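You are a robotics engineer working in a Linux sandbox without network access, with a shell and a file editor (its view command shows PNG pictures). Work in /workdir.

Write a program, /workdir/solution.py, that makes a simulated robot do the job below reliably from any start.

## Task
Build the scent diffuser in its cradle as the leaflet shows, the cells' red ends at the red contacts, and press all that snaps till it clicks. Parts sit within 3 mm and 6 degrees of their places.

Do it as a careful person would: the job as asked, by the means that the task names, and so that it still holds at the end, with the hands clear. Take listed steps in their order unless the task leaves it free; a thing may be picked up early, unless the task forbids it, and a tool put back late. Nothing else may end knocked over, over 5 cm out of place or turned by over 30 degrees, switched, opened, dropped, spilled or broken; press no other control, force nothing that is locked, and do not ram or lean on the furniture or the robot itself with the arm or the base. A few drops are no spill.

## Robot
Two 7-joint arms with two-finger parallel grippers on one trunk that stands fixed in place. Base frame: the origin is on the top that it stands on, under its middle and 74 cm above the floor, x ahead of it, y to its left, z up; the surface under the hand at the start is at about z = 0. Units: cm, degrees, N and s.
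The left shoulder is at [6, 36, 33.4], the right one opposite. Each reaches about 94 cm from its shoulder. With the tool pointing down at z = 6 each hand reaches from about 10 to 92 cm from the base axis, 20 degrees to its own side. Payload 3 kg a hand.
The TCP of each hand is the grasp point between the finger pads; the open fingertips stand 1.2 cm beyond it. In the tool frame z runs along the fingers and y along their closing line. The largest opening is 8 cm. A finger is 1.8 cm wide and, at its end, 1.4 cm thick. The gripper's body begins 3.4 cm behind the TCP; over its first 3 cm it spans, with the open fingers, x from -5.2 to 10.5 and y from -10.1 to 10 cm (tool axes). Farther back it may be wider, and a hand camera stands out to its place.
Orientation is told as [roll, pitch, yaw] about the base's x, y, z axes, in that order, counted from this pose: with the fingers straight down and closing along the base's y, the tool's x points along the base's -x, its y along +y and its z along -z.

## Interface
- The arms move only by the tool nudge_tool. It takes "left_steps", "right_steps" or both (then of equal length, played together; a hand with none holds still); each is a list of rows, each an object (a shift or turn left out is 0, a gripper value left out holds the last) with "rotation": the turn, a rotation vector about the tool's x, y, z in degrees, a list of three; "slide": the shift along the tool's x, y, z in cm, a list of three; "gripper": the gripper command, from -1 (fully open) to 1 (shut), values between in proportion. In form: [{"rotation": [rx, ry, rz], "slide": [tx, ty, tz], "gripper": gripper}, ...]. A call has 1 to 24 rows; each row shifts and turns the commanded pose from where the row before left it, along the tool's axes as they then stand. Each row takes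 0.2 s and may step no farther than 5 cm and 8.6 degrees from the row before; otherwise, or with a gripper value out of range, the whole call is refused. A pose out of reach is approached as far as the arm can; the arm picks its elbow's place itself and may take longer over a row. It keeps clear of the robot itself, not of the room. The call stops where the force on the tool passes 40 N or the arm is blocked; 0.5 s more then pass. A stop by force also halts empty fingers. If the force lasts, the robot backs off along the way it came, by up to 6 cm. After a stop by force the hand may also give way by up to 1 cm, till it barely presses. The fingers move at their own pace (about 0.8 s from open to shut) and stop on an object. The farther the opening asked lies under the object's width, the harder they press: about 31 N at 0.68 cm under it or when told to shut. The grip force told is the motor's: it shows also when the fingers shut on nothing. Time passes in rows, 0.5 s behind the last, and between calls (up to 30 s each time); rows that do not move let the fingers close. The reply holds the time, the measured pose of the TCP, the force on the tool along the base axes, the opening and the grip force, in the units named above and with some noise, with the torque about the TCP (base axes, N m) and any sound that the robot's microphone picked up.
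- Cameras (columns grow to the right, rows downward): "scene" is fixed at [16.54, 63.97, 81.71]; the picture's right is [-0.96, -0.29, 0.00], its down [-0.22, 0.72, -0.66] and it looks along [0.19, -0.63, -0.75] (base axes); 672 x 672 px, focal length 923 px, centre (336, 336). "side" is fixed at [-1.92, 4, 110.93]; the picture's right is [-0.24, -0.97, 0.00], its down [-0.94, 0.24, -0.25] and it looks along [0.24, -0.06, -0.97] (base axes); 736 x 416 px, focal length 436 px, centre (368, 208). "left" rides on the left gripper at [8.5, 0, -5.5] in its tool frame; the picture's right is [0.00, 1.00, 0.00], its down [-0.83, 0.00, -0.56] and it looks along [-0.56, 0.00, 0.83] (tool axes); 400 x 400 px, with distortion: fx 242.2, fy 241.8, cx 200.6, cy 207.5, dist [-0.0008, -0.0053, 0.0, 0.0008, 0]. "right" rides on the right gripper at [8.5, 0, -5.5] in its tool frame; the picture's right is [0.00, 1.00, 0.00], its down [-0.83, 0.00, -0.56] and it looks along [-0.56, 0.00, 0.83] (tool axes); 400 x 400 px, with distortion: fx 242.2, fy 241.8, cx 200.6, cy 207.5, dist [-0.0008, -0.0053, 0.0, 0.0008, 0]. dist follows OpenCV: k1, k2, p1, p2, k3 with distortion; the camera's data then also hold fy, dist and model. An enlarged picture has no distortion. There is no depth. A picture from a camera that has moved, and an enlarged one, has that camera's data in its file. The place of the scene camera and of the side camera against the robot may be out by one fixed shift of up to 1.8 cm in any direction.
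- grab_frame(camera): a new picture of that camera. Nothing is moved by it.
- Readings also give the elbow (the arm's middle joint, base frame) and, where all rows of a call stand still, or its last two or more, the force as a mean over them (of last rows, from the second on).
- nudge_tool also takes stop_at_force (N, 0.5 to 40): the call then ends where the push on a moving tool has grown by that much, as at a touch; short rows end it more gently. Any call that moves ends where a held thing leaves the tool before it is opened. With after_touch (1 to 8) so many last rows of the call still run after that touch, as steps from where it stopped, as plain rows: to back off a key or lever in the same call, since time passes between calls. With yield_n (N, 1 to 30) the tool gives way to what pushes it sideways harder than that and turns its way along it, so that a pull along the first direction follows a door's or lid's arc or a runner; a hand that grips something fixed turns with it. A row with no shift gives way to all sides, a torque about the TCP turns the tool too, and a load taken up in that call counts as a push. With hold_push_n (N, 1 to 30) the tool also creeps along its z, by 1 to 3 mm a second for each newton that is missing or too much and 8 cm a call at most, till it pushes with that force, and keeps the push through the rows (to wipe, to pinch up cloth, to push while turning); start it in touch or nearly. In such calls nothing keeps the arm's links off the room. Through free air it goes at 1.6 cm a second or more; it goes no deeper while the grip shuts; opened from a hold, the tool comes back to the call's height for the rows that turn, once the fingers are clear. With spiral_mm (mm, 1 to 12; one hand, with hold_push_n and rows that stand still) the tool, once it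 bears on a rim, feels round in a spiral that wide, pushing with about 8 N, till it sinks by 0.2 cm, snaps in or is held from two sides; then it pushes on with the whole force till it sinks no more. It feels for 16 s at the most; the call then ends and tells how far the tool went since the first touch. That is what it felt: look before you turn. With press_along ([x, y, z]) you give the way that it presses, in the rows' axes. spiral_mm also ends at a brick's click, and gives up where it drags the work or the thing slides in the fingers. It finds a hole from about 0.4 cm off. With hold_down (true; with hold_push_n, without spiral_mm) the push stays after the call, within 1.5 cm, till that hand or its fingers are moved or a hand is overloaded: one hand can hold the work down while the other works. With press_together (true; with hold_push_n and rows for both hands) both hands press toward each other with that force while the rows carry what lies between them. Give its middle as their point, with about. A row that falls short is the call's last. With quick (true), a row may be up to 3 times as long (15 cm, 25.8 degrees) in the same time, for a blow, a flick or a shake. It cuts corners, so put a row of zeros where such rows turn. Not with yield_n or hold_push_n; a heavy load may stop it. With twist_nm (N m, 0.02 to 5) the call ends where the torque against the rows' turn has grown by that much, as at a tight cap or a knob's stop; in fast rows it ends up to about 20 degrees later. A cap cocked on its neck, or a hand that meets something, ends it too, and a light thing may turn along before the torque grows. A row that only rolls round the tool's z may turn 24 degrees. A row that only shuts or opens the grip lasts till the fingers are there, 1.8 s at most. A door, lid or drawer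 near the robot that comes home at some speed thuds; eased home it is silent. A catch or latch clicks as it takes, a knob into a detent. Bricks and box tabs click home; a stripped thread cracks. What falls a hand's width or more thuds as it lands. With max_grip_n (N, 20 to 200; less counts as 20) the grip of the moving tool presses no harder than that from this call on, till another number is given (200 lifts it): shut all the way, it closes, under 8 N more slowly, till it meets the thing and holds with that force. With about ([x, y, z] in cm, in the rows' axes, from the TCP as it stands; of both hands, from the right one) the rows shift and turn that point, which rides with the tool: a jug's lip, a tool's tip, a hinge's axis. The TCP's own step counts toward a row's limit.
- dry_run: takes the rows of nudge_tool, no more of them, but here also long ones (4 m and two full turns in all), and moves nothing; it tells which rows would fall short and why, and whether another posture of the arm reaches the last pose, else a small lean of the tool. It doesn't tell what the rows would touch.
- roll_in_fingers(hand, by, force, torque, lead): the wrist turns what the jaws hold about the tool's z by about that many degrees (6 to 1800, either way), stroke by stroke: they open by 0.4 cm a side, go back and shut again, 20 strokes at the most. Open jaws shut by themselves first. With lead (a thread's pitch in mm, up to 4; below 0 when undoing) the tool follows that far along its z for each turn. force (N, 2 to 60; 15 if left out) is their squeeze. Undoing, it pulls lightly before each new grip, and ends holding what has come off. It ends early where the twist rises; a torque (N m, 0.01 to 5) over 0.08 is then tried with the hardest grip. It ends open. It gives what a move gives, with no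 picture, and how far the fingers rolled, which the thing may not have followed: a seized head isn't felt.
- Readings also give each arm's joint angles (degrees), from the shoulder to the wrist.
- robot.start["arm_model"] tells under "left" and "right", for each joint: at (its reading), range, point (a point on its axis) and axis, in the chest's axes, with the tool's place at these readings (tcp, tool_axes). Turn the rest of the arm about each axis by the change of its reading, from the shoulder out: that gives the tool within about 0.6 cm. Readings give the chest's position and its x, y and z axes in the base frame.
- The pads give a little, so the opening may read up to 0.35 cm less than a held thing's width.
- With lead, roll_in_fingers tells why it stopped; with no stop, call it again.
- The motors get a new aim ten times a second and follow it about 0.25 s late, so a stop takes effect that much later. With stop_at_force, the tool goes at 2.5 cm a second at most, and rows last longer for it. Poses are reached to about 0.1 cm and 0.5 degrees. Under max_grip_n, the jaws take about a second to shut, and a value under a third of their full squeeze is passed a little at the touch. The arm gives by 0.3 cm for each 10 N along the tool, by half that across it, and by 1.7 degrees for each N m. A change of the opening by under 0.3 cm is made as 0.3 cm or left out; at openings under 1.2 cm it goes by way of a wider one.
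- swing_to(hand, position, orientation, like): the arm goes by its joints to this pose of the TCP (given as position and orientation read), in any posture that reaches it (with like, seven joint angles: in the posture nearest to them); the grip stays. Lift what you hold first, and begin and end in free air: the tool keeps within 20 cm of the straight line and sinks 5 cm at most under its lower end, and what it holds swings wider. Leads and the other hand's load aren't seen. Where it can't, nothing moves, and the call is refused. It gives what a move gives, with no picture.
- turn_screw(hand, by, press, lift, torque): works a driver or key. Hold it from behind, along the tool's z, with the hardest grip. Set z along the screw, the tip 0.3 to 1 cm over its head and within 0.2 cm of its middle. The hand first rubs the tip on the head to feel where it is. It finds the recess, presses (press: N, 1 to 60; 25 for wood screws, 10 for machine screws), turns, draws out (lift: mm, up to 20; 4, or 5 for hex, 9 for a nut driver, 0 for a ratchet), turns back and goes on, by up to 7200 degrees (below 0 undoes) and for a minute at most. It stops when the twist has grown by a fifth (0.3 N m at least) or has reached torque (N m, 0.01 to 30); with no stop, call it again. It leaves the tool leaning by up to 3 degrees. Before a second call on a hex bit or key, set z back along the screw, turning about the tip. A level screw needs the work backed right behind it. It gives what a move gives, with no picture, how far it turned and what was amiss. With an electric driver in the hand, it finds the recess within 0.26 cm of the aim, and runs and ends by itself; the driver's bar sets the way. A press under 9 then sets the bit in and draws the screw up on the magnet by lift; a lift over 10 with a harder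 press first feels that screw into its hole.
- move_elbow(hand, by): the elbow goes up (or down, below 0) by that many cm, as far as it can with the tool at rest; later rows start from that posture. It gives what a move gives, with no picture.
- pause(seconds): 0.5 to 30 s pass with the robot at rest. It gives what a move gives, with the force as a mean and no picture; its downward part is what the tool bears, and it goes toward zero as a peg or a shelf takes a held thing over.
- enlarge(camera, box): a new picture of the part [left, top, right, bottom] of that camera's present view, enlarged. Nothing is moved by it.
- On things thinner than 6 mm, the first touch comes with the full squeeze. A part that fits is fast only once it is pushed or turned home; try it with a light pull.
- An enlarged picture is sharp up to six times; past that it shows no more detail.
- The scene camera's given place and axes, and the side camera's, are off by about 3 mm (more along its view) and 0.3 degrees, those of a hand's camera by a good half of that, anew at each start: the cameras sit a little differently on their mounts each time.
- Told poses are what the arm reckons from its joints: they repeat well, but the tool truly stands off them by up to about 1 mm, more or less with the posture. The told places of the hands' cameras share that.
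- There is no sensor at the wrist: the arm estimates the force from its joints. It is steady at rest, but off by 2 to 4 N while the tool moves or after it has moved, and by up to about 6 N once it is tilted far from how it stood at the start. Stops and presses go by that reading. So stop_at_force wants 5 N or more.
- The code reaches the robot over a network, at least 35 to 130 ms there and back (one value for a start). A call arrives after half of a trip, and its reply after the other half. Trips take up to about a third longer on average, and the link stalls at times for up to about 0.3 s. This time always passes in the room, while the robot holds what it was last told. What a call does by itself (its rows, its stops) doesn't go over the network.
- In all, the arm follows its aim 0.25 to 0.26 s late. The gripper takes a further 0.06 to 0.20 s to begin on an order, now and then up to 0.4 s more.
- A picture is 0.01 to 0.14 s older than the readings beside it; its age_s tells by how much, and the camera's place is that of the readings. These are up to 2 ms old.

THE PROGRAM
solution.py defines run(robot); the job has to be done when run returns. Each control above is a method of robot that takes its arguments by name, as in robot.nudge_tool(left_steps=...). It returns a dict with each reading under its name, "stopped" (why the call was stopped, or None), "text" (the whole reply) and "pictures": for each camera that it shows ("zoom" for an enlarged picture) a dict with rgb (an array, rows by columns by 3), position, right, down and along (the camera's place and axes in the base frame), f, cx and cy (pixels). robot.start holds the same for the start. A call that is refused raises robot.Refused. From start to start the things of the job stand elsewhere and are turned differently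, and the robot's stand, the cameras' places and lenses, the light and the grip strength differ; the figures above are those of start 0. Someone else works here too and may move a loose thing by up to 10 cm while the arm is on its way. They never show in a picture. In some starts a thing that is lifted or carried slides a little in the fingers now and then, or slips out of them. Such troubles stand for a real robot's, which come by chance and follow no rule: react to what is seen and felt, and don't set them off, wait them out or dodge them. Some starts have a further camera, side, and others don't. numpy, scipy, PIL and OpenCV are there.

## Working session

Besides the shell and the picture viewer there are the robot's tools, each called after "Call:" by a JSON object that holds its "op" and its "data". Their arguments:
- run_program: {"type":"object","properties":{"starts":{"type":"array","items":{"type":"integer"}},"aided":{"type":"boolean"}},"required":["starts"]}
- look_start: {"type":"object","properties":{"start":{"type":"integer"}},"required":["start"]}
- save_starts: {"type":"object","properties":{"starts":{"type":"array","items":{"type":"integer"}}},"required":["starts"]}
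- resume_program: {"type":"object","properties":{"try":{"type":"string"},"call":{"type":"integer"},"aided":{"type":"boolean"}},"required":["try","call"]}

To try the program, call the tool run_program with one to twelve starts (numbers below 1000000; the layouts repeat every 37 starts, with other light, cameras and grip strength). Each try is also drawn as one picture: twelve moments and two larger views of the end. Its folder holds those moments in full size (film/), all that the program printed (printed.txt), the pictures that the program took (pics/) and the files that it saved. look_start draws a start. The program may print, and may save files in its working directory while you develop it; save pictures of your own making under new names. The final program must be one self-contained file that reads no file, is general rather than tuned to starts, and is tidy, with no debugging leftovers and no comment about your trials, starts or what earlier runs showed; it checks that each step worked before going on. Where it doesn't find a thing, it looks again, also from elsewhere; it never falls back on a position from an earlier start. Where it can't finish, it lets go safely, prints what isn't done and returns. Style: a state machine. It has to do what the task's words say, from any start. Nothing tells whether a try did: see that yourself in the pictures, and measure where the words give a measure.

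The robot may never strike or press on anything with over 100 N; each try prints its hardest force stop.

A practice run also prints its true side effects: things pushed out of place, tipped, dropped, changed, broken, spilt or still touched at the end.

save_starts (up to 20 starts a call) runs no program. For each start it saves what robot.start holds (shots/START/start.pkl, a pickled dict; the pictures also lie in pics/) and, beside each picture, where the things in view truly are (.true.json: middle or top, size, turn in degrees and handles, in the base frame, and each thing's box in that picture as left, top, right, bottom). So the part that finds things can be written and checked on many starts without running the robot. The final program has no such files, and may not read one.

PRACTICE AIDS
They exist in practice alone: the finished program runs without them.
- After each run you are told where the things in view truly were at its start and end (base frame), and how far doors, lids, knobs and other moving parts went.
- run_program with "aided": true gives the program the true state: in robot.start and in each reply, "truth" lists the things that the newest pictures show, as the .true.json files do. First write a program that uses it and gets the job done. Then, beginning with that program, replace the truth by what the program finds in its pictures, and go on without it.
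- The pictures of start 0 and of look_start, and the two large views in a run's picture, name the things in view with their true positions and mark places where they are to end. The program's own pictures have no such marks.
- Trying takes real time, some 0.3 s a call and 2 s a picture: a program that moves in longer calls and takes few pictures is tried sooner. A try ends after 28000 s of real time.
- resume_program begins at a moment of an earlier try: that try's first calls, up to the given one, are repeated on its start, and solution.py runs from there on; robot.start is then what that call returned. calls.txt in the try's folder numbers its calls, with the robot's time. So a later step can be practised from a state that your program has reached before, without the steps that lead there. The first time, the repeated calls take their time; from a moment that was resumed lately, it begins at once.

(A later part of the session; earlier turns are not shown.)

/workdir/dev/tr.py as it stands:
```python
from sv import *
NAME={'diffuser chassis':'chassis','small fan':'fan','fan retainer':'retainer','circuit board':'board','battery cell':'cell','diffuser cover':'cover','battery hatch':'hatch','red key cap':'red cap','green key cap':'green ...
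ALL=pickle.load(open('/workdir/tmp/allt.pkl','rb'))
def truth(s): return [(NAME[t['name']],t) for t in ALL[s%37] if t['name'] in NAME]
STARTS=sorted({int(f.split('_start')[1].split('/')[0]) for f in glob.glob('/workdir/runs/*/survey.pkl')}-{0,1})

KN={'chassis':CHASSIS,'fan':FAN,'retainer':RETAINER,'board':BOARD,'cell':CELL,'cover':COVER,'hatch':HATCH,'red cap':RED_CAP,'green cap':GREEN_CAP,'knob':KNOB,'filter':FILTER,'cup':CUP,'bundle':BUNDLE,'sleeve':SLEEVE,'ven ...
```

```bash
cd /workdir && cat src/h_planning.py; cat dev/hooks.py
```

```text
# ----------------------------------------------------------------------------
# Choosing grips, places and ways
# ----------------------------------------------------------------------------

FINGER_PLAY = 0.7       # how much wider than a part the fingers open round it
STAGING_COST = 5.0      # of putting a part down on the way and taking it anew
LEANING_COST = 1.5      # of seating a part with the tool not upright
AWKWARD = 4.0           # the cost from which a pickup counts as hard
CARRYING_HEIGHT = 4.2   # of whatever is lowest on the hand
WAISTS = [(0, 99), (38, 99), (38, 62), (38, 54), (38, 46), (36, 38)]   # distances from the shoulder on a way
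FRONTS = (-99, 26, 34)                                                 # and how far ahead of the trunk it keeps


@dataclass
class Nudge:
    """How far the tool may stand off a grip, since the closing fingers draw the part into it."""
    aside: float = 0
    skew: float = 0
    play: float = FINGER_PLAY
    lift: float = 0

    def cost(self):
        return abs(self.aside) / 2 + abs(self.skew) / 15 + 3 * (FINGER_PLAY - self.play) + 10 * self.lift

    def opening(self, width):
        cosine, sine = polar(1.0, abs(self.skew))
        return (width + 1.5 * FINGER_WIDTH * sine) / cosine + 2 * abs(self.aside) + self.play

    def applied(self, tools):
        turned = flat(yaw=self.skew) @ tools
        turned[..., 3] = tools[..., 3]
        return raised(turned @ flat(y=self.aside), self.lift)


PLAIN = [Nudge()]
NARROW = PLAIN + [Nudge(play=0.4)]
NUDGES = NARROW + [Nudge(aside, skew) for aside in range(-3, 4) for skew in range(-24, 25, 8) if aside or skew]
SHALLOW = [Nudge(nudge.aside, nudge.skew, nudge.play, 0.3) for nudge in NUDGES]


@dataclass
class Pickup:
    cost: float
    hand: Hand
    thing: Thing
    twin: np.ndarray
    grip: Grip
    nudge: Nudge

    def origin(self):
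        return self.thing.pose @ self.twin

    def tool(self):
        return self.nudge.applied(self.origin() @ self.grip.pose)

    def opening(self):
        return self.nudge.opening(self.grip.width)


@dataclass
class Destination:
    cost: float = np.inf
    pose: np.ndarray = None   # on the table, or for a seat the twin of it
    seat: bool = False


def effort(hand, tools, lift=5.0):
    """The cost of working at these tool poses and above them."""
    strain = np.maximum(hand.strain(tools), hand.strain(raised(tools, lift)))
    level, down = np.abs(tools[..., 2, 1]) < 0.3, -tools[..., 2, 2]
    cost = strain ** 2 / 2 + 4 * strain ** 16 + 4 * (1 - down) + hand.reluctance(tools)
    return np.where((strain < 1) & level & (down > 0.55), cost, np.inf)


def tightness(near, tool, opening, least=0.1):
    """The cost of having little room at this tool pose."""
    boxes = hand_boxes(min(opening, WIDE_OPEN))
    corners = lowest_corners(boxes, tool)
    if corners[FINGERS].min() < -0.05 or corners[PALM].min() < 0.7:
        return np.inf
    gap = near.gap(boxes, tool) - least
    return np.inf if gap < 0 else 0.1 * max(0, 2 - gap) ** 2 + 5 * max(0, 1 - gap / 0.4) ** 2


def cheapest(options, default=None):
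    return min((option for option in options if option and np.isfinite(option.cost)), key=lambda option: option.cost, default=default)


class Planner:
    """Plans one step of the leaflet for the bench as it is now."""

    def __init__(self, bench, hands, step):
        self.bench, self.hands, self.step, self.kind = bench, hands, step, step.kind
        self.twins = self.kind.twins
        if self.kind is SLEEVE and not bench.sleeve_trials:
            self.twins = np.vstack([self.twins, END_OVER_END @ self.twins])
        self.seatings = {}

    def pickups(self, thing, usable, nudges=PLAIN, doubt=ROOM_DOUBT):
        """For each of the usable hands and grips the best way to take the thing."""
        near, own = self.bench.surroundings([thing.pose[:3, 3]], thing, doubt), thing.points()
        nudges = nudges[:len(NARROW)] if props_under(thing, self.bench.fixtures) else nudges
        for hand, grip in usable:
            fitting = [nudge for nudge in nudges if nudge.opening(grip.width) < WIDE_OPEN]
            tools = np.array([nudge.applied(thing.pose @ self.twins @ grip.pose) for nudge in fitting])
            costs, best = effort(hand, tools) + [[nudge.cost()] for nudge in fitting], None
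            for n, k in zip(*np.unravel_index(np.argsort(costs, axis=None), costs.shape)):
                if costs[n, k] >= (best.cost if best else np.inf):
                    break
                cost = costs[n, k] + tightness(near, tools[n, k], fitting[n].opening(grip.width))
                if np.isfinite(cost) and fitting[n].aside:
                    cost += tightness(near, tools[n, k], grip.width) / 2
                if np.isfinite(cost) and gap_between(hand_boxes(grip.width)[PALM], tools[n, k], own) > 0.3:
                    best = cheapest([best, Pickup(cost, hand, thing, self.twins[k], grip, fitting[n])])
            if best:
                yield best

    def seating(self, hand, grip):
        """The best twin of the seat for a part that is held so."""
        if (hand, grip) not in self.seatings:
            seat = raised(self.bench.seat(self.step), self.step.let_go)
            tools, near = seat @ self.kind.twins @ grip.pose, self.bench.surroundings([seat[:3, 3]])
            costs, best = effort(hand, tools, self.step.depth + 4) + (0 if grip.final else np.inf), np.inf
            costs += (angle_between(grip.pose[:3, 2], -UP) > 1) * LEANING_COST
            for k in np.argsort(costs):
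                costs[k] += tightness(near, tools[k], grip.width + FINGER_PLAY, -0.25) / 2 if costs[k] < best else np.inf
                best = min(best, costs[k])
            self.seatings[hand, grip] = Destination(best, self.kind.twins[costs.argmin()], True)
        return self.seatings[hand, grip]

    def onward(self, pose):
        """The hands and grips that get a part on from lying like this, each with what it costs after the pickup."""
        everything = list(itertools.product(self.hands, self.kind.grips))
        if pose[2, 2] > 0.9:
            costs = {(hand, grip): self.seating(hand, grip).cost for hand, grip in everything}
            return {way: cost for way, cost in costs.items() if cost < min(costs.values()) + 3}
        return {(hand, grip): STAGING_COST + 2 for hand, grip in everything if -0.9 < grip.pose[2, 2] < -0.55 and not grip.final}

    def free_poses(self, rest):
        """Poses on the table with room round the part, and that room."""
        room = self.bench.room
        free = np.pad(room.bare[1:-1, 1:-1], 1)
        for thing in self.bench.placed() + self.bench.fixtures + self.bench.loose:
            column, row, _ = np.round(carry(inverse(room.grid.pose), thing.points()) / room.grid.cell).astype(int).T
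            free[row.clip(0, free.shape[0] - 1), column.clip(0, free.shape[1] - 1)] = False
        space = ndimage.distance_transform_edt(free) * room.grid.cell
        rows, columns = np.nonzero(space[::7, ::7] > 3)
        places = np.array([flat(*place) for place in room.grid.places(7 * rows, 7 * columns)])
        poses = (places[:, None] @ np.array([flat(yaw=yaw) @ rest for yaw in range(0, 360, 20)])).reshape(-1, 4, 4)
        foot = self.kind.shape.skin[::len(self.kind.shape.skin) // 40 + 1]
        under = (inverse(room.grid.pose) @ poses @ np.c_[foot, np.ones(len(foot))].T)[:, 1::-1] / room.grid.cell
        margin = ndimage.map_coordinates(space, under.transpose(1, 0, 2), order=1).min(1)
        return poses[margin > 2], margin[margin > 2]

    @cached_property
    def spots(self):
        """Free poses on the table, with a first guess of the cost of going on from each."""
        found = []
        for rest in self.kind.rests:
            poses, margin = self.free_poses(rest)
            guess = np.full(len(poses), np.inf)
            twins = self.kind.twins[::1 if self.kind.period else 3] if rest[2, 2] > 0.9 else [np.eye(4)]
            for ((hand, grip), cost), twin in itertools.product(self.onward(rest).items(), twins):
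                guess = np.minimum(guess, effort(hand, poses @ (twin @ grip.pose)) + cost)
            found.append((poses, guess + 3 / margin))
        return [np.concatenate(column) for column in zip(*found)]

    def staging(self, hand, grip, origin):
        """The best place to put the part down so that it can be taken anew."""
        poses, guess = self.spots
        costs = guess + effort(hand, poses @ grip.pose) + 0.015 * np.linalg.norm(poses[:, :3, 3] - origin, axis=1)
        best = Destination()
        for _ in range(200):
            k = costs.argmin()
            if STAGING_COST + costs[k] >= best.cost:
                break
            near = self.bench.surroundings([poses[k, :3, 3]])
            cost = STAGING_COST + costs[k] + tightness(near, poses[k] @ grip.pose, grip.width + 2, least=0.4)
            if cost < best.cost:
                onward = self.onward(poses[k])
                again = [pickup.cost + onward[pickup.hand, pickup.grip] for pickup in self.pickups(Thing(self.kind, poses[k]), onward)]
                cost += max(0, min(again, default=np.inf) - guess[k])
                best = cheapest([best, Destination(cost, poses[k])], best)
            costs[np.abs(poses - poses[k]).max((1, 2)) < 0.7] = np.inf
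        return best

    def destination(self, hand, grip, origin, ceiling=np.inf):
        seating = self.seating(hand, grip)
        if min(seating.cost, ceiling) < STAGING_COST + 1:
            return seating
        return cheapest([seating, self.staging(hand, grip, origin)], seating)

    def best_of(self, options, at_work):
        """The pickup that costs least with all that has to follow it."""
        best, least = None, np.inf
        for pickup in sorted(options, key=lambda pickup: pickup.cost + min(self.seating(pickup.hand, pickup.grip).cost, 6)):
            cost = pickup.cost + 0.3 * (pickup.hand is not at_work)
            if cost < least:
                cost += self.destination(pickup.hand, pickup.grip, pickup.thing.pose[:3, 3], least - cost).cost
            if cost < least:
                best, least = pickup, cost
        return best

    def best_pickup(self, at_work):
        """Nudges are tried where no plain grip is easy; the last resort is a way that may brush the room."""
        things, everything = self.bench.all_of(self.kind), list(itertools.product(self.hands, self.kind.grips))
        for nudges, doubt in [(PLAIN, ROOM_DOUBT), (NUDGES, ROOM_DOUBT), (SHALLOW, ROOM_DOUBT), (NUDGES, -0.9)]:
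            best = self.best_of([pickup for thing in things for pickup in self.pickups(thing, everything, nudges, doubt)], at_work)
            if best and (best.cost < AWKWARD or nudges is not PLAIN):
                return best
        return None


def ways(bench, hand, goal, boxes, floor):
    """Clear ways to the goal, the lowest first. Each is a list of legs: up, in, round the shoulder, out and down."""
    a, b = hand.round_shoulder(hand.pose), hand.round_shoulder(goal)
    near = bench.surroundings([(max(FRONTS), goal[1, 3], 0)] + [pose[:3, 3] for pose in [hand.pose, *hand.arc(a, b)]])
    short = apart(hand.pose, goal)[0] < 3
    floor = min(a[2], b[2]) if short else floor - min(lowest_corners(boxes, pose).min() - pose[2, 3] for pose in (hand.pose, goal))
    options = {}
    for front, waist in itertools.product(FRONTS, WAISTS):
        hubs = [hand.round_shoulder(flat(x=max(0, front - pose[0, 3])) @ pose) for pose in (hand.pose, goal)]
        detour = 0
        for hub, pose in zip(hubs, (hand.pose, goal)):
            hub[0] = np.clip(hub[0], *waist)
            detour += apart(hand.pose_at(*hub), pose)[0]
        for height in max(floor, min(a[2], b[2])) + np.arange(0, 40, 2.5):
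            tops = np.array([a, *hubs, b])
            tops[:, 2] = np.maximum(tops[:, 2], height)
            options[round(height + 0.15 * detour, 3)] = [a, *tops, b]
    margin = min(1.5, *(near.gap(boxes, pose) for pose in (hand.pose, goal))) - 0.1
    for cost in sorted(options):
        legs = [hand.arc(start, end) for start, end in itertools.pairwise(options[cost]) if np.abs(end - start).max() > 0.01]
        poses = [hand.pose] + sum(legs, [])
        if hand.strain(np.array(poses[1:] or poses)).max() > max(1.02, hand.strain(hand.pose)):
            continue
        if all(near.gap(boxes, pose) > margin for pose in poses_between(poses)):
            yield legs


def poses_between(corners):
    for start, end in itertools.pairwise(corners):
        count = int(np.ceil((apart(start, end) / (2.0, 10.0)).max()))
        yield from (shifted(start, step_between(start, end) * (k + 1) / count) for k in range(count))
# development instrumentation, appended to the sources
import time,pickle,sys,os
np.set_printoptions(precision=2,suppress=True,linewidth=220)
LOG=open('log.txt','w',buffering=1); G={'n':0,'shot':0,'t':0,'quiet':0}
def log(*a): print(*a,file=LOG)
def draw(pic,bodies,blockers):
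    im=np.clip(pic.rgb[:,:,::-1]*1.3,0,255).astype(np.uint8).copy()
    for sh,po in bodies:
        u=pic.project(visible_edges(sh,po,pic.eye,blockers)[0])[0]
        for q in u[pic.shows(u)]: cv2.circle(im,(int(q[0]*16),int(q[1]*16)),12,(0,255,255),-1,cv2.LINE_AA,4)
    return im
def pack(p): return dict(rgb=cv2.imencode('.png',p.rgb)[1],f=p.f,cx=p.centre[0]+.5,cy=p.centre[1]+.5,pose=p.pose,tool=p.hand[1],side='',opening=2*abs(p.hand[0].boxes[0][:,1]).min())
TN={'diffuser chassis':'chassis','small fan':'fan','battery cell':'cell','diffuser cover':'cover','scented tube bundle':'tube bundle'}
SEEN={}
def tr(t): return f"{np.array(t['centre'])} y{t.get('yaw')} t{t.get('tilt')}"
def watch(r,call):
    b=G.get('b'); T=r.get('truth')
    if not T or not b: return
    h=b.hand; names={}
    for t in T: names.setdefault(TN.get(t['name'],t['name']),[]).append(t)
    G['truth']=names; mine=None
    if h and h.side+'_position' in r: h.read(r)
    if h and b.todo and b.held is not None and b.step.kind.name in names:
        mine=min(names[b.step.kind.name],key=lambda t:np.linalg.norm(t['centre']-h.pose[:3,3]))
        loc=carry(inverse(h.pose),mine['centre'])
        if call=='nudge_tool':
            if G.get('loc') is not None and np.linalg.norm(loc-G['loc'])>.24: log(f"     ~ slid #{G['n']} t{G['t']:.1f} (held {G['t']-G['t0']:.1f}s) {G['state']} {G['loc']} -> {loc} {tr(mine)} w{h.opening} tcp{h.pose[:3,3]}"); G['loc']=loc
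            if G.get('loc') is None: G['loc']=loc; G['t0']=G['t']
    elif b.held is None: G['loc']=None
    for n,ts in names.items():
        if n in('stock box','wedge cap','parts tray') or n not in [s.kind.name for s in LEAFLET]+['diffuser cradle','cradle','cell rack','leaflet']: continue
        old=SEEN.setdefault(n,[])
        for t in ts:
            if 'centre' not in t: continue
            c=np.array(t['centre']); full=len(old)>=(2 if n in('cell','fan retainer') else 1)
            d=[np.linalg.norm(c-o['centre']) for o in old]
            if not full and min(d,default=9)>1: old.append(t); continue
            k=int(np.argmin(d))
            if t is mine: k=int(np.argmin([np.linalg.norm(h.pose[:3,3]-o['centre'])-99*o.get('mine',0) for o in old])); old[k]=dict(t,mine=1)
            elif old[k].get('mine'): old[k]=t
            elif d[k]>.45: log(f"     ~ moved #{G['n']} {G['state']} {n} {tr(old[k])} -> {tr(t)}"); old[k]=t
def told(b,name,at):
    ts=G.get('truth',{}).get(name)
    if not ts: return ''
    t=min(ts,key=lambda t:np.linalg.norm(t['centre']-at))
    return f"{carry(inverse(b.bench.work),t['centre'])} y{wrapped(t['yaw']-heading(b.bench.work[:3,0])):.0f} t{t['tilt']}"
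def dump(b):
    B=b.bench; L=lambda ts:[(t.kind.name,t.pose) for t in ts]; R=B.room
    pickle.dump(dict(todo=len(b.todo),trials=B.sleeve_trials,work=B.work,loose=L(B.loose),fixtures=L(B.fixtures),built=L(B.built),room=(R.grid.pose,R.grid.cell,R.grid.size,R.bare,R.points.astype(np.float32)),hand=b.hand and b.hand.side,
        hands=[{k:v for k,v in vars(h).items() if k not in('robot','reply')} for h in b.hands],start={k:START[k] for k in('chest position','arm_model')}),open(f"state_{G['n']}.pkl",'wb'))
def restore(robot,path):
    D=min((pickle.load(open('/workdir/'+p.replace('/workdir/',''),'rb')) for p in path.split(',')),key=lambda D:sum(np.linalg.norm(h['pose'][:3,3]-robot.start[h['side']+'_position']) for h in D['hands'])); K={k.name:k for k in globals().values() if isinstance(k,Kind)}; L=lambda ts:[Thing(K[n],p) for n,p in ts]
    r=Rec(robot); r.start=dict(robot.pause(seconds=.5),**D['start'],pictures={h['side']:h['lens'] for h in D['hands']}); START.update(D['start']); b=Builder(r); B=b.bench
    for h,d in zip(b.hands,D['hands']): vars(h).update(d); h.read(r.start); b.hand=h if h.side==D['hand'] else b.hand
    b.todo=b.todo[17-D['todo']:]; B.work,B.loose,B.fixtures,B.built=D['work'],L(D['loose']),L(D['fixtures']),L(D['built'])
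    B.sleeve_trials=D.get('trials',[]); R=B.room=Room.__new__(Room); R.grid=Grid.__new__(Grid); R.grid.pose,R.grid.cell,R.grid.size,R.bare,R.points=D['room']
    return b
START={}
class Rec:
    def __init__(s,robot): s._r=robot; s.start=robot.start; s.Refused=robot.Refused
    def __getattr__(s,k):
        f=getattr(s._r,k)
        def g(**a):
            G['n']+=1; r=f(**a); G['t']=r.get('time_s',G['t'])
            extra={k:v for k,v in r.items() if not(k.startswith(('left_','right_','chest','left ','right ')) or k in('text','pictures','truth','time_s','stopped','stops so far','hardest press of base, trunk or arm so far','taken','elbow','head pan, tilt') or 'times; it has' in k or k.startswith('stopped in'))}
            if k=='dry_run':
                if 'fall short' in r['text']: log('     dry',len(list(a.values())[0]),r['text'].split('short: ')[1].split('; no clear')[0][:120])
            elif r['stopped'] or extra or 'hold_push_n' in a:
                b=G.get('b'); h=b and b.hand; ex=''
                if h and k=='nudge_tool':
                    h.read(r); ex=f"F{np.array(r[h.side+'_wrist_force'])} w{h.opening}"
                    if b.seat is not None and b.held is not None and G['state']=='insert': ex+=f" off{(h.pose@b.held)[:3,3]-b.seat[:3,3]}"
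                    elif G['state']=='press': ex+=f" z{h.pose[2,3]-b.seat[2,3]:.2f}"
                st=(r['stopped'] or '').split(';')[0].replace('the force on the tool changed by as much as was asked','touch').replace('stopped in ','')
                log('     #',G['n'],'push %g'%a['hold_push_n'] if 'hold_push_n' in a else '',st[:120],str(extra)[:200] if extra else '',ex)
            if G.get('trace') and G['b'].hand and k in('nudge_tool','move_elbow','swing_to'): s_=G['b'].hand.side; log('       >',G['n'],k[:5],sys._getframe(3).f_code.co_name,np.array(r[s_+'_position']),np.array(r[s_+'_orientation']).round().astype(int),np.array(r[s_+'_joint angles']).round().astype(int))
            watch(r,k)
            return r
        return g
_fit=fit_shape
def fit_shape(shape,pose,cov,pictures,blockers=()):
    F=_fit(shape,pose,cov,pictures,blockers)
    F.args=(shape,pose,cov,pictures,blockers)
    fr=sys._getframe(1)
    if fr.f_code.co_name!='<genexpr>' and fr.f_code.co_name!='fit_propped': report(F,fr.f_code.co_name)
    return F
_best=best_fit
def best_fit(fits,lead=0.0):
    fits=list(fits); F=_best(fits,lead); who=sys._getframe(1).f_code.co_name
    if who!='fit_resting': report(F,who,f" #{[f is F for f in fits].index(True)} of {np.array([f.support for f in fits])}" if F is not fits[0] or F.support<.45 else '')
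    return F
def report(F,who,more=''):
    shape,pose,cov,pictures,blockers=F.args
    if G['state'] not in('survey',):
        G['shot']+=1; b=G['b']; tag=f"{G['shot']:03d}_{b.step.kind.name.split()[-1] if b.todo else 'end'}_{G['state']}_{who.split('_')[-1].strip('<>')}"
        d=step_between(pose,F.pose)
        if 'held' in who: d=(d.reshape(2,3)@b.hand.pose[:3,:3]).ravel()
        log(f"    {tag} s{F.support:.2f} n{F.count} p{len(pictures)} d{d}{more}")
        if pictures:
            ims=[draw(p,[(shape,F.pose)],blockers) for p in pictures]; c=min(3,len(ims)); ims+=[0*ims[0]]*(-len(ims)%c)
            cv2.imwrite(f'f{tag}.jpg',np.vstack([np.hstack(ims[i:i+c]) for i in range(0,len(ims),c)]))
            pickle.dump((pose,cov,F.pose,F.support,[pack(p) for p in pictures],[(getattr(sh,'name',None),po) for sh,po in blockers],[(t.kind.name,t.pose) for t in b.bench.built]),open(f'f{tag}.pkl','wb'))
_find=Finder.find
def find(self,kinds,*more):
    t0=time.process_time(); found=_find(self,kinds,*more); k=len([f for f in os.listdir('.') if f.startswith('survey')])
    pickle.dump([[pack(p) for p in self.pictures[i:i+4]] for i in range(0,len(self.pictures),4)],open('survey.pkl' if not k else f'survey{k}.pkl','wb'))
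    pickle.dump([(t.kind.name,t.pose) for t in found],open(f'found{k}.pkl','wb'))
    log(f'  found {len(found)}/{len(kinds)} in {time.process_time()-t0:.0f}s',' '.join(f"{t.kind.name.split()[-1]}({t.pose[0,3]:.0f},{t.pose[1,3]:.0f}){t.rating:.2f}" for t in found))
    return found
Finder.find=find
def run(robot):
    START.update(robot.start); b=G['b']=restore(robot,RESUME) if RESUME else Builder(Rec(robot)); state=b.plan if RESUME else b.prepare; t0=time.time(); last=None
    if 'patch' in globals(): state=patch(b) or state
    while state:
        G['state']=state.__name__
        if b.todo and b.todo[0] is not last: last=b.todo[0]; log(f'== step {17-len(b.todo)} {last.kind.name} call {G["n"]} t {G["t"]:.0f} real {time.time()-t0:.0f}')
        try:
            name=state.__name__; kn=b.step.kind.name
            if name=='plan': dump(b)
            state=state()
            if name in('check','set_down'): log('    TRUE',kn,told(b,kn,b.hand.pose[:3,3]),'clicked' if b.hand.clicked else '')
            if name=='plan' and state==b.approach: p=b.pickup; T=p.tool(); log(f'  plan {b.step.kind.name.split()[-1]} {p.hand.side} cost {p.cost:.1f} at {T[:3,3]} yaw {tool_yaw(T):.0f} lean {angle_between(T[:3,2],-UP):.0f} final {p.grip.final} call {G["n"]}')
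            if name=='try_on': log('    TRIAL',np.round(b.bench.sleeve_trials,3).tolist(),told(b,'clear sleeve',b.hand.pose[:3,3]))
            if name=='carry': d=b.destination; log(f'  carry cost {d.cost:.1f}','seat' if d.seat else f'stage {d.pose[:3,3]}',b.hand.reply[b.hand.side+'_joint angles'])
        except Exception as m:
            if not isinstance(m,(Mishap,robot.Refused)): import traceback; log('  !! CRASH',traceback.format_exc())
            log(f'  !! {G["state"]}: {m} call {G["n"]} t {G["t"]:.0f}',b.hand and (b.hand.pose[:3,3],b.hand.opening,b.hand.reply[b.hand.side+'_joint angles'])); 
            state=b.after(m)
    log(f'END todo {len(b.todo)} call {G["n"]} t {G["t"]:.0f} real {time.time()-t0:.0f}')
    import resource; log('cpu',time.process_time(),'MB',resource.getrusage(0).ru_maxrss//1024)
```

```bash
cd /workdir && cat src/i_machine.py
```

```text
# ----------------------------------------------------------------------------
# The job as a state machine
# ----------------------------------------------------------------------------

PARKING = (38, 65, 44)   # distance and outward bearing from the shoulder, height
SURVEYS = [              # rounds of views: distance from the shoulder, height, lean and outward bearings
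    (38, 48, 16, (-50, -15, 20, 55)),
    (46, 38, 4, (-65, -35, -5, 25, 55)),
]
PATIENCE = 60            # for one step; a plan uses up 1 of it and a mishap 4
GOOD_FIT = 0.33          # the share of a shape's edges that has to show
SURE_RATING = 0.12       # of a thing in a survey
LOWEST_WRIST = 14.0      # below this the forearm comes near the table
FREE_AIR = 32.0          # above all that stands on the table
WRIGGLES = [np.array([x, y, z, *tilt, 0]) for x, y in itertools.product((-2.5, 0, 2.5), repeat=2) for z in (0.4, 2.5)
            for tilt in [(0, 0), (6, 0), (-6, 0), (0, 6), (0, -6)]]
LONG_PARTS = (CHASSIS, COVER)


class Mishap(Exception):
    """Something did not go as expected."""


class NoWay(Mishap):
    """The arm can't work at this tool pose; nothing has changed on the table."""

    def __init__(self, pose, reason="no way to the place"):
        super().__init__(reason)
        self.pose = pose


def expect(fact, otherwise):
    if not fact:
        raise Mishap(otherwise)


class Builder:
    """Each state is a method that does its part, checks it and returns the next state."""

    def __init__(self, robot):
        self.hands = [Hand(robot, side) for side in ("left", "right")]
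        self.hand = None          # the hand at work
        self.bench = Bench()
        self.todo = list(LEAFLET)
        self.silent = []          # parts that sit in their seats, but were not heard to click
        self.step = LEAFLET[0]    # the next of the leaflet, or the trial of the sleeve
        self.patience = PATIENCE
        self.presses = 0
        self.pickup = None
        self.held = None          # the pose of the part in the tool frame
        self.destination = None
        self.seat = None          # where the last look showed the seat
        self.may_be_seated = False

    def planner(self):
        return Planner(self.bench, self.hands, self.step)

    def forget_shunned(self):
        for hand in self.hands:
            hand.shunned.clear()

    # Moving about

    @staticmethod
    def parking(hand):
        distance, bearing, height = PARKING
        return hand.pose_at(distance, bearing * hand.outward, height)

    def put_to_work(self, hand):
        if self.hand not in (None, hand):
            self.park()
        self.hand = hand

    def park(self):
        """Takes the hand at work out of the way, with its arm in an easy posture."""
        hand, place = self.hand, self.parking(self.hand)
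        while not self.take_a_way([place]) and hand.pose[2, 3] < FREE_AIR:
            self.work_up_to(hand.pose[2, 3] + 5)
        hand.unwind(place)

    def boxes(self):
        boxes = hand_boxes(self.hand.opening)
        if self.held is None:
            return boxes
        load = carry(self.held, self.step.kind.shape.skin)
        return np.array([*boxes, (load.min(0), load.max(0))])

    def clear_above(self, pose, margin):
        """The lowest pose, from this one up, that has the margin round the hand; else the one with most room."""
        near, poses = self.bench.surroundings([pose[:3, 3]]), [raised(pose, height) for height in range(12)]
        return max(poses, key=lambda pose: min(near.gap(self.boxes(), pose), margin))

    def take_a_way(self, goals, then=()):
        """Goes to the first of the goals that has a clear way, and from which the arm could go on through then."""
        hand, floor = self.hand, 8.5 if self.held is None else CARRYING_HEIGHT
        hand.move_elbow(30)
        for goal in goals:
            for legs in itertools.islice(ways(self.bench, hand, goal, self.boxes(), floor), 0, 30, 5):
                if hand.can_follow([hand.pose, *sum(legs, []), *then]):
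                    for leg in legs:
                        expect(hand.follow(leg, 4.0 if self.held is None else 3.0), "the hand was stopped on its way")
                    if (apart(hand.pose, goal) < (1.0, 4.0)).all():
                        return True
                    break
        return False

    def travel(self, goals, work):
        """Goes to one of the goals, to work from there at the pose; a barred way may be open from the parking place."""
        for last_try in (False, True):
            parked = apart(self.hand.pose, self.parking(self.hand))[0] < 3
            if self.take_a_way(goals, work):
                return
            if apart(self.hand.pose, self.parking(self.hand))[0] > 3:
                self.park()
            if parked or last_try:
                raise NoWay(work[-1])

    def work_up_to(self, height):
        """Gains height by short steps toward free air, each clear and one that a cramped arm can make."""
        hand, boxes = self.hand, self.boxes()
        for attempt in range(16):
            if hand.pose[2, 3] > height - 0.5:
                return
            start, near = hand.pose, self.bench.surroundings([hand.pose[:3, 3]])
            free = hand.pose_at(48, hand.round_shoulder(start)[1], 45)[:3, 3]
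            margin = min(0.5, near.gap(boxes, start)) - 0.05
            steps = sorted((shifted(start, step) for step in WRIGGLES),
                           key=lambda pose: np.linalg.norm(pose[:3, 3] - free) + 10 * hand.strain(pose))
            clear = (pose for pose in steps if near.gap(boxes, pose) > margin and hand.can_follow([pose]))
            hand.follow([next(clear, start)], 1.0, stop_at_force=10)
            if apart(hand.pose, start)[0] < 0.5:
                hand.move_elbow(8 * (-1) ** attempt)
        raise Mishap("the arm is stuck")

    def lift(self, by, pace=1.5):
        height = self.hand.pose[2, 3] + by
        self.hand.rise(by, pace)
        self.work_up_to(height)

    def let_go(self, opening):
        self.hand.open_to(opening)
        self.held = None
        self.lift(4.0)
        self.hand.open_to(WIDE_OPEN)

    def way_in(self, height):
        """The pose this high over the grip: straight above it, or back along the fingers where that eases the arm."""
        tool, boxes = self.pickup.tool(), hand_boxes(self.pickup.opening())
        near, slant = self.bench.surroundings([tool[:3, 3]], self.pickup.thing), tool[:3, 2] / tool[2, 2]
        eases = self.hand.strain(raised(tool, 5)) > max(0.7, self.hand.strain(shifted(tool, 5 * slant)) + 0.04)
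        margin = min(0.5, near.gap(boxes, tool)) - 0.05
        clear = eases and all(near.gap(boxes, shifted(tool, back * slant)) > margin for back in range(1, 7))
        return shifted(tool, height * (slant if clear else UP))

    def tool_over_seat(self, height):
        return raised(self.seat @ inverse(self.held), height)

    def above_seat(self):
        """How far the held part still has to go."""
        return (self.hand.pose @ self.held)[2, 3] - self.seat[2, 3]

    # Looking

    def held_shape(self):
        return filter_shape(self.hand.opening) if self.step.kind is FILTER else self.step.kind.shape

    def blockers(self, tool):
        """What hides things from the camera of the hand at work, at this tool pose."""
        return [(hand_shape(self.hand.opening), tool)] + ([] if self.held is None else [(self.held_shape(), tool @ self.held)])

    def holding(self):
        if self.held is None or self.hand.dropped:
            return False
        return self.hand.opening > (self.step.kind.squashed or self.pickup.grip.width) - 0.6

    def look_at_held(self):
        """Finds the part in the fingers, also where it has slid; tells whether it shows."""
        expect(self.holding(), "the part is gone from the fingers")
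        hand, shape, pose = self.hand, self.held_shape(), self.hand.pose @ self.held
        pictures = hand.photograph(carry(pose, shape.skin), 1.0)
        spin = 1.5 if self.step.kind.period else 0.01
        firm = spread((0.1, 0.06, 0.04), (0.5, 0.7, spin), hand.pose[:3, :3])
        loose = spread((0.4, 0.06, 0.4), (0.7, 8, spin), hand.pose[:3, :3])
        fit = best_fit((fit_shape(shape, raised(pose, -sag), cov, pictures, [hand.body()])
                        for sag, cov in [(0, firm), (0, loose), (0.8, loose), (1.6, loose)]), lead=0.05)
        if fit.support > GOOD_FIT:
            self.held = inverse(hand.pose) @ fit.pose
        return fit.support > GOOD_FIT

    def holds_well(self):
        return self.look_at_held() and (apart(self.held @ self.pickup.grip.pose, np.eye(4)) < (0.6, 10)).all()

    def look_at(self, thing):
        """Finds a loose thing exactly."""
        hand, blockers = self.hand, self.blockers(self.hand.pose)
        props = props_under(thing, self.bench.fixtures)
        pictures = hand.photograph(np.vstack([other.points() for other in [thing, *props]]), 1.2)
        fitter = fit_propped if props else fit_resting
        fit = best_fit((fitter(thing.kind, thing.pose, doubt, pictures, blockers) for doubt in (0.25, 0.7)), lead=0.05)
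        for prop in props:
            prop.pose = fit_resting(prop.kind, prop.pose, 0.2, pictures, [*blockers, (thing.kind.shape, fit.pose)]).pose
        if fit.support < GOOD_FIT:
            self.bench.missed.append(Thing(thing.kind, thing.pose))
            raise Mishap(f"the {thing.kind.name} is not where it was")
        thing.pose = min(fit.pose @ thing.kind.twins, key=lambda pose: apart(pose, thing.pose)[1])

    def look_at_work(self, doubt):
        """Finds the work round the seat, and from it the seat."""
        hand, bench, assembly = self.hand, self.bench, self.bench.assembly()
        size = np.abs(self.step.kind.shape.skin).max() + 3.5
        points = assembly.skin[np.linalg.norm(assembly.skin - self.step.seat, axis=1) < size]
        pictures = hand.photograph(carry(bench.work, points), 0.2 + 2 * doubt, 3 if size > 10 else 2)
        cov = spread((doubt, doubt, 0.06), (0.12, 0.12, 3 * doubt))
        fit = fit_shape(assembly, bench.work, cov, pictures, self.blockers(hand.pose))
        if fit.support < GOOD_FIT:
            raise NoWay(self.tool_over_seat(0), "the work doesn't show")
        bench.work = flat(*fit.pose[:2, 3], CRADLE_FLOOR, heading(fit.pose[:3, 0]))
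        self.seat = frame(carry(fit.pose, self.step.seat), bench.work[:3, :3]) @ self.destination.pose

    def looks_beside(self, over):
        """A long part hides its seat: poses to the side of it, those first that show the work well and lie near."""
        def cost(tool):
            view = Picture(self.hand.lens, tool @ self.hand.mount, None)
            points = visible_edges(self.bench.assembly(), self.bench.work, view.eye, self.blockers(tool))[0]
            shown = view.shows(view.project(points)[0], 10).sum()
            return 100 / (1 + shown) + apart(tool, over)[0] / 15 + self.hand.strain(tool)

        return sorted((self.clear_above(over @ flat(0, side * by, -1), 1.0) for side in SIDES for by in (7.5, 10, 13)), key=cost)

    # The states: finding and fetching a part

    def prepare(self):
        for hand in self.hands:
            calibrated = hand.calibrate()
            hand.rise(38 - hand.pose[2, 3], 4.0)
            place = hand.round_shoulder(hand.pose)
            place[[0, 2]] = PARKING[0], PARKING[2]
            hand.follow([hand.pose_at(*place)])
            if not calibrated:
                hand.calibrate()
        self.hands[1].swing_high(self.parking(self.hands[1]))
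        return self.survey

    def survey(self):
        """Looks over the whole table, again from elsewhere where a part doesn't show."""
        bench, pictures = self.bench, []
        if self.hand:
            self.park()
        self.hand = None
        kinds = [step.kind for step in self.todo] + ([CRADLE, RACK] if bench.work is None else [])
        known = [] if bench.work is None else bench.placed() + bench.fixtures
        for distance, height, lean, bearings in SURVEYS:
            for hand in self.hands:
                for bearing in bearings:
                    hand.swing_high(hand.pose_at(distance, bearing * hand.outward, height, 0, 0, lean, 0))
                    pictures += hand.quarters()
                hand.swing_high(self.parking(hand))
            finder = Finder(pictures, Grid(flat(-10, -105), (95, 195), 0.25))
            found = finder.find(kinds, known, bench.loose, bench.missed)
            if sum(thing.rating > SURE_RATING for thing in found) == len(kinds):
                break
        bench.note(found, Room(finder, known + found, self.hands))
        expect(bench.work is not None, "the cradle doesn't show")
        return self.plan

    def plan(self):
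        if not self.todo:
            return self.finish
        bench, kind = self.bench, self.todo[0].kind
        self.patience -= 1
        expect(self.patience >= 0, "this step has taken too many tries")
        self.step = TRIAL if kind is SLEEVE and bench.sleeve_needs_trial() else self.todo[0]
        on_table = sum(thing.rating > SURE_RATING for thing in bench.all_of(kind))
        if self.may_be_seated and on_table < sum(step.kind is kind for step in self.todo):
            return self.look_for
        expect(bench.all_of(self.step.kind), f"the {self.step.kind.name} doesn't show")
        pickup = self.planner().best_pickup(self.hand)
        if pickup is None:
            self.forget_shunned()
            raise Mishap("no way to take the part")
        self.pickup, self.may_be_seated = pickup, False
        return self.approach

    def approach(self):
        """Hovers over the part and finds it exactly."""
        self.put_to_work(self.pickup.hand)
        thing, planned = self.pickup.thing, self.pickup.tool()
        hover = self.way_in(thing.points()[:, 2].max() + FINGERTIP + 3 - planned[2, 3])
        self.travel([self.clear_above(hover, 0.8)], [planned])
        if self.hand.wrist_height(planned) < LOWEST_WRIST:
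            self.park()
            raise NoWay(planned)
        self.look_at(thing)
        return self.grasp if (apart(planned, self.pickup.tool()) < (0.7, 8.0)).all() else self.plan

    def grasp(self):
        hand, pickup, kind = self.hand, self.pickup, self.step.kind
        thing, tool = pickup.thing, pickup.tool()
        above = self.way_in(thing.points()[:, 2].max() + 2.0 - lowest_corners(hand_boxes(0), tool).min())
        hand.open_to(pickup.opening())
        there = hand.reach(above, within=0.05)
        if there:
            hand.follow([tool], 0.4, stop_at_force=8)
            there = apart(hand.pose, tool)[0] < 0.3 and hand.reach(tool, 1.0)
        if not there:
            self.let_go(pickup.opening())
            raise NoWay(tool, "the fingers didn't get round the part")
        hand.open_to(0, max_grip_n=kind.grip_force)
        hand.rest(1.0 if kind.squashed else 0.5)
        hand.clicked = hand.dropped = False
        self.held = inverse(hand.pose) @ raised(tool, -pickup.nudge.lift) @ inverse(pickup.grip.pose)
        self.bench.loose.remove(thing)
        if not (self.holding() and hand.opening < pickup.grip.width + 0.4):
            self.let_go(max(hand.opening, pickup.grip.width) + FINGER_PLAY)
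            raise Mishap("the fingers didn't get the part")
        self.lift(2.0, 1.0)
        return self.carry

    def spare_place(self):
        staging = self.planner().staging(self.hand, self.pickup.grip, self.hand.pose[:3, 3])
        return cheapest([staging], Destination(0, self.pickup.origin()))

    def carry(self):
        """Takes the part over its seat; where this grip won't do for that, to a place on the table."""
        hand, step = self.hand, self.step
        self.destination = Destination()
        if self.holds_well():
            self.destination = self.planner().destination(hand, self.pickup.grip, hand.pose[:3, 3])
        if not np.isfinite(self.destination.cost):
            self.destination = self.spare_place()
        if not self.destination.seat:
            return self.set_down
        self.seat = self.bench.seat(step) @ self.destination.pose
        over = self.tool_over_seat(step.depth + 2.0)
        self.travel(self.looks_beside(over) if step.kind in LONG_PARTS else [over], [over, self.tool_over_seat(step.let_go)])
        return self.try_on if step is TRIAL else self.align

    def set_down(self):
        """Stands the part on the table, to take it anew."""
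        hand, place, self.may_be_seated = self.hand, self.destination.pose, False
        self.travel([raised(place @ inverse(self.held), 2.5)], [place @ inverse(self.held)])
        seen = self.look_at_held()
        if seen:
            expect(hand.reach(raised(place @ inverse(self.held), 0.5), within=0.05), "the hand didn't get to the place")
        hand.follow([raised(place @ inverse(self.held), -0.15)], 0.15, stop_at_force=6)
        self.bench.loose.append(Thing(self.step.kind, place))
        self.let_go(self.pickup.grip.width + 2)
        return self.plan if seen else self.survey

    # The states: putting it in

    def resting_height(self, aside):
        """How high over its seat the held cap stays under a light push, this far to the side of it."""
        hand = self.hand
        over, down = (self.tool_over_seat(height) @ flat(y=aside) for height in (self.step.depth + 0.3, -0.3))
        expect(hand.reach(over), "the hand didn't get over the sleeve")
        hand.follow([down], 0.05, stop_at_force=5)
        hand.push(4)
        height = self.above_seat()
        hand.rise(self.step.depth + 0.3 - height, 0.5)
        return height

    def try_on(self):
        """Feels whether the cap meets a catch in the sleeve's upper end; the rim serves as the gauge."""
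        bench, sleeve = self.bench, self.bench.all_of(SLEEVE)[0]
        expect(self.holds_well(), "the part has slid in the fingers")
        self.look_at(sleeve)
        self.seat = frame(carry(sleeve.pose, TRIAL.seat), self.seat[:3, :3])
        rim = max(self.resting_height(side * 0.6) for side in SIDES)
        height = min(self.resting_height(0) for _ in range(2)) - rim + PLUG_LENGTH
        expect(abs(height) < 0.3, "the cap doesn't go into the sleeve")
        bench.note_trial(height)
        self.hand.rise(2.0)
        self.destination = Destination(0, self.pickup.origin())
        return self.set_down

    def align(self):
        hand, step, self.may_be_seated = self.hand, self.step, True
        expect(self.holds_well(), "the part has slid in the fingers")
        self.look_at_work(0.25 if step.kind is CHASSIS else 0.12)
        if step.kind in LONG_PARTS:
            expect(hand.follow([self.tool_over_seat(self.above_seat())], 2.0), "the hand was stopped over the work")
        expect(hand.reach(self.tool_over_seat(step.depth + 0.4)), "the hand didn't get over the seat")
        expect(self.holds_well(), "the part has slid in the fingers")
        if step.kind not in LONG_PARTS:
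            self.look_at_work(0.05)
        expect(hand.reach(self.tool_over_seat(step.depth + 0.25)), "the hand didn't get over the seat")
        return self.insert

    def insert(self):
        """Lowers the part into its seat, feels for the way where it catches, and pushes it home."""
        hand, step = self.hand, self.step
        if step.kind is FILTER or step.let_go:
            hand.follow([self.tool_over_seat(step.let_go)], 0.15, stop_at_force=8)
        else:
            hand.follow([self.tool_over_seat(-0.15)], 0.15, stop_at_force=8)
            expect(hand.clicked or self.holding(), "the part is gone from the fingers")
            if not hand.clicked and self.above_seat() > 0.3:
                hand.push(8)
            if not hand.clicked and self.above_seat() > 0.3:
                hand.push(12, spiral_mm=2)
            expect(hand.clicked or self.above_seat() < 0.3, "the part doesn't go in")
            for force in (8, 15, 21) if step.snaps else (10,):
                if not hand.clicked:
                    hand.push(force)
        self.let_go(self.pickup.grip.width + FINGER_PLAY)
        return self.press if step.snaps and not hand.clicked else self.check

    def press(self):
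        """Presses the part with the fingertips, harder and harder, till it clicks."""
        hand, step = self.hand, self.step
        top = step.kind.height if step.kind is not COVER else COVER_TOP
        tip = np.array([0.78 * np.clip(-10 * hand.pose[2, 0], -1, 1), 0, FINGERTIP])
        touch = frame(self.seat[:3, 3] + (top + step.let_go / 2) * UP, hand.pose[:3, :3]) @ frame(-tip)
        self.presses += 1
        hand.open_to(step.straddle)
        expect(hand.reach(raised(touch, 2.0)), "the hand didn't get over the part")
        hand.follow([touch], 0.3, stop_at_force=8)
        for force in (10, 18, 24, 30) if step.snaps else (10,):
            if not hand.clicked:
                hand.push(force)
        self.let_go(step.straddle)
        return self.check

    def look_for(self):
        """A part that was lost over the work and is nowhere on the table may have fallen into its seat."""
        self.may_be_seated = False
        self.put_to_work(self.pickup.hand)
        over = raised(self.seat @ self.pickup.grip.pose, self.step.depth + 4)
        self.travel([over], [over])
        return self.check

    def check(self):
        """Looks whether the part sits in its seat, and has it pressed again where it isn't home."""
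        hand, step, bench = self.hand, self.step, self.bench
        pictures = hand.photograph(carry(self.seat, step.kind.shape.skin), 0.6)
        spin = 1.5 if step.kind.period else 0.01
        fit = best_fit((fit_shape(step.kind.shape, raised(self.seat, proud), spread((0.08, 0.08, 0.2), (tilt, tilt, spin)),
                                  pictures, [hand.body(), (bench.assembly(), bench.work)])
                        for proud, tilt in [(0, 1.5), (0.5, 5)]), lead=0.08)
        expect(hand.clicked or fit.support > GOOD_FIT, "the part is not on its seat")
        seated = fit.pose[2, 3] - self.seat[2, 3] < 0.35 and angle_between(fit.pose[:3, 2], UP) < 6
        if not hand.clicked and (step.snaps or not seated) and self.presses < 2:
            return self.press
        expect(hand.clicked or seated, "the part doesn't sit right")
        if step.snaps and not hand.clicked:
            self.silent.append(step.kind.name)
        bench.built.append(Thing(step.kind, flat(*step.seat) @ self.destination.pose))
        self.todo.pop(0)
        self.patience, self.presses, self.may_be_seated = PATIENCE, 0, False
        self.forget_shunned()
        return self.plan

    # The states: mishaps and the end

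    def after(self, mishap):
        """The state that deals with the mishap."""
        self.patience -= 1 if isinstance(mishap, NoWay) else 4
        if self.patience < 0:
            return self.give_up
        if isinstance(mishap, NoWay):
            self.hand.shunned.append(mishap.pose)
            return self.plan if self.held is None else self.carry
        return self.survey if self.hand is None else self.recover

    def recover(self):
        hand = self.hand
        hand.rest()
        if self.holding():
            hand.follow([self.clear_above(hand.pose, 1.5)], 1.0)
            return self.carry
        self.let_go(hand.opening if self.held is None else max(hand.opening, self.pickup.grip.width) + FINGER_PLAY)
        return self.survey

    def give_up(self):
        """Puts down what the hand holds: on a free place, else straight below."""
        with suppress(Exception):
            if self.holding():
                self.destination = self.spare_place()
                self.set_down()
        with suppress(Exception):
            if self.held is not None:
                self.hand.follow([raised(self.hand.pose, -(self.hand.pose @ self.held)[2, 3])], 0.3, stop_at_force=6)
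                self.let_go(self.pickup.grip.width + FINGER_PLAY)
        return self.finish

    def finish(self):
        with suppress(Exception):
            if self.hand:
                self.park()
        if self.silent:
            print("Pressed hard, but not heard to click: " + ", ".join(self.silent))
        print("Not done: " + ", ".join(step.kind.name for step in self.todo) if self.todo else "The diffuser is built.")


def run(robot):
    builder = Builder(robot)
    state = builder.prepare
    while state:
        try:
            state = state()
        except Exception as mishap:
            print(f"{builder.step.kind.name}, {state.__name__}: {mishap}")
            state = builder.after(mishap)
```

```bash
cd /workdir && ls runs/033_start77 | grep -v '^f[0-9]' | head -60 && grep -n "bundle" runs/033_start77/log.txt | cut -c1-260 | head -40 && cat dev/t_up.py | head -30
```

```text
calls.txt
film
film.png
found0.pkl
found1.pkl
found10.pkl
found11.pkl
found12.pkl
found13.pkl
found14.pkl
found15.pkl
found16.pkl
found17.pkl
found18.pkl
found19.pkl
found2.pkl
found20.pkl
found21.pkl
found22.pkl
found23.pkl
found24.pkl
found3.pkl
found4.pkl
found5.pkl
found6.pkl
found7.pkl
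found8.pkl
found9.pkl
log.txt
pics
printed.txt
solution.py
state_1092.pkl
state_1188.pkl
state_1284.pkl
state_1380.pkl
state_1476.pkl
state_1572.pkl
state_158.pkl
state_1668.pkl
state_1764.pkl
state_1860.pkl
state_1956.pkl
state_2052.pkl
state_2148.pkl
state_218.pkl
state_266.pkl
state_309.pkl
state_367.pkl
state_422.pkl
state_464.pkl
state_51.pkl
state_541.pkl
state_611.pkl
state_671.pkl
state_717.pkl
state_764.pkl
state_797.pkl
state_845.pkl
state_904.pkl
2:  found 19/19 in 41s retainer(33,-11)0.54 cap(52,-54)0.48 cap(45,-64)0.47 cap(29,-31)0.46 retainer(38,-51)0.41 cradle(30,-46)0.39 knob(52,-47)0.39 hatch(17,-50)0.39 cell(38,-39)0.38 fan(38,-30)0.37 cover(16,-68)0.37 cell(48,-37)0.34 pad(44,-47)0.32 rack(49,-
223:== step 14 tube bundle call 966 t 861 real 992
224:  plan bundle right cost 0.2 at [ 43.8  -80.88   6.59] yaw -11 lean 15 final True call 966
225:    106_bundle_approach_at s0.56 n684 p4 d[ -0.05  -0.02  -0.11   0.03   0.04 -16.88]
227:     ~ moved #980 grasp tube bundle [ 43.8 -81.    3.4] y80.0 t180 -> [ 34.2 -86.1   1.9] y-15.0 t90
229:  found 3/3 in 4s cap(45,-64)0.47 sleeve(25,-85)0.27 bundle(75,-101)0.08
230:  found 3/3 in 5s cap(45,-64)0.45 sleeve(25,-85)0.27 bundle(76,-98)0.07
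232:  found 3/3 in 4s cap(44,-64)0.47 sleeve(25,-85)0.28 bundle(75,-97)0.08
233:  found 3/3 in 5s cap(45,-64)0.46 sleeve(25,-86)0.28 bundle(76,-97)0.08
235:  found 3/3 in 4s cap(44,-64)0.46 sleeve(25,-85)0.28 bundle(75,-92)0.07
236:  found 3/3 in 5s cap(45,-64)0.45 sleeve(25,-85)0.29 bundle(76,-94)0.09
238:  found 3/3 in 4s cap(45,-64)0.46 sleeve(25,-85)0.28 bundle(76,-92)0.08
239:  found 3/3 in 5s cap(45,-64)0.45 sleeve(25,-85)0.28 bundle(75,-94)0.08
241:  found 3/3 in 4s cap(45,-64)0.47 sleeve(25,-85)0.28 bundle(75,-101)0.08
242:  found 3/3 in 5s cap(45,-64)0.47 sleeve(25,-85)0.28 bundle(76,-95)0.08
244:  found 3/3 in 4s cap(45,-64)0.47 sleeve(25,-85)0.27 bundle(76,-92)0.07
245:  found 3/3 in 5s cap(45,-64)0.46 sleeve(25,-85)0.28 bundle(76,-93)0.09
247:  found 3/3 in 4s cap(45,-64)0.46 sleeve(25,-86)0.27 bundle(75,-101)0.09
248:  found 3/3 in 5s cap(45,-64)0.46 sleeve(25,-86)0.27 bundle(76,-93)0.07
250:  found 3/3 in 4s cap(45,-64)0.47 sleeve(25,-85)0.25 bundle(75,-94)0.08
251:  found 3/3 in 5s cap(45,-64)0.45 sleeve(25,-85)0.28 bundle(76,-93)0.08
253:  found 3/3 in 4s cap(45,-63)0.47 sleeve(25,-85)0.28 bundle(76,-96)0.08
254:  found 3/3 in 5s cap(45,-64)0.46 sleeve(25,-85)0.28 bundle(76,-97)0.09
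256:  found 3/3 in 4s cap(45,-64)0.48 sleeve(25,-85)0.28 bundle(76,-103)0.08
257:  found 3/3 in 5s cap(45,-64)0.46 sleeve(25,-85)0.31 bundle(76,-98)0.08
259:  found 3/3 in 4s cap(45,-64)0.47 sleeve(25,-85)0.28 bundle(76,-97)0.08
260:  found 3/3 in 5s cap(45,-64)0.46 sleeve(25,-85)0.28 bundle(76,-97)0.08
262:  found 3/3 in 3s cap(45,-64)0.47 sleeve(24,-86)0.28 bundle(75,-103)0.08
263:  found 3/3 in 5s cap(45,-64)0.46 sleeve(25,-86)0.28 bundle(75,-104)0.08
from tr import *
def load(f):
    return [Picture({**z,'rgb':cv2.imdecode(z['rgb'],1)},z['pose'],(hand_shape(8),z['tool'])) for v in pickle.load(open(f,'rb')) for z in v]
if __name__=='__main__':
    P=load('/workdir/runs/030_start42/survey4.pkl'); c=np.array([38.4,-66.7,3.4]); ims=[]
    for p in P:
        u,d=p.project(c)
        if p.shows(u,10):
            red,green,blue=np.log(p.soft+6).transpose(2,0,1); tone=np.dstack([(red+green+blue)/3,blue-red,green-(red+blue)/2])
            bl=(np.abs(tone[...,1]-.74)<.41)&(np.abs(tone[...,2])<.15); tone-=np.median(tone[bl],axis=0); w=int(16*p.f/d)
            cut=lambda im:cv2.getRectSubPix(im,(w,w),tuple(map(float,u)))
            ims+=[cut(np.clip(p.rgb[...,::-1]*2.,0,255).astype(np.uint8))]+[cv2.applyColorMap(cut(np.clip(128+s*tone[...,k],0,255).astype(np.uint8)),cv2.COLORMAP_JET) for k,s in((0,300),(1,-400))]
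    mont(ims,6,200)
```

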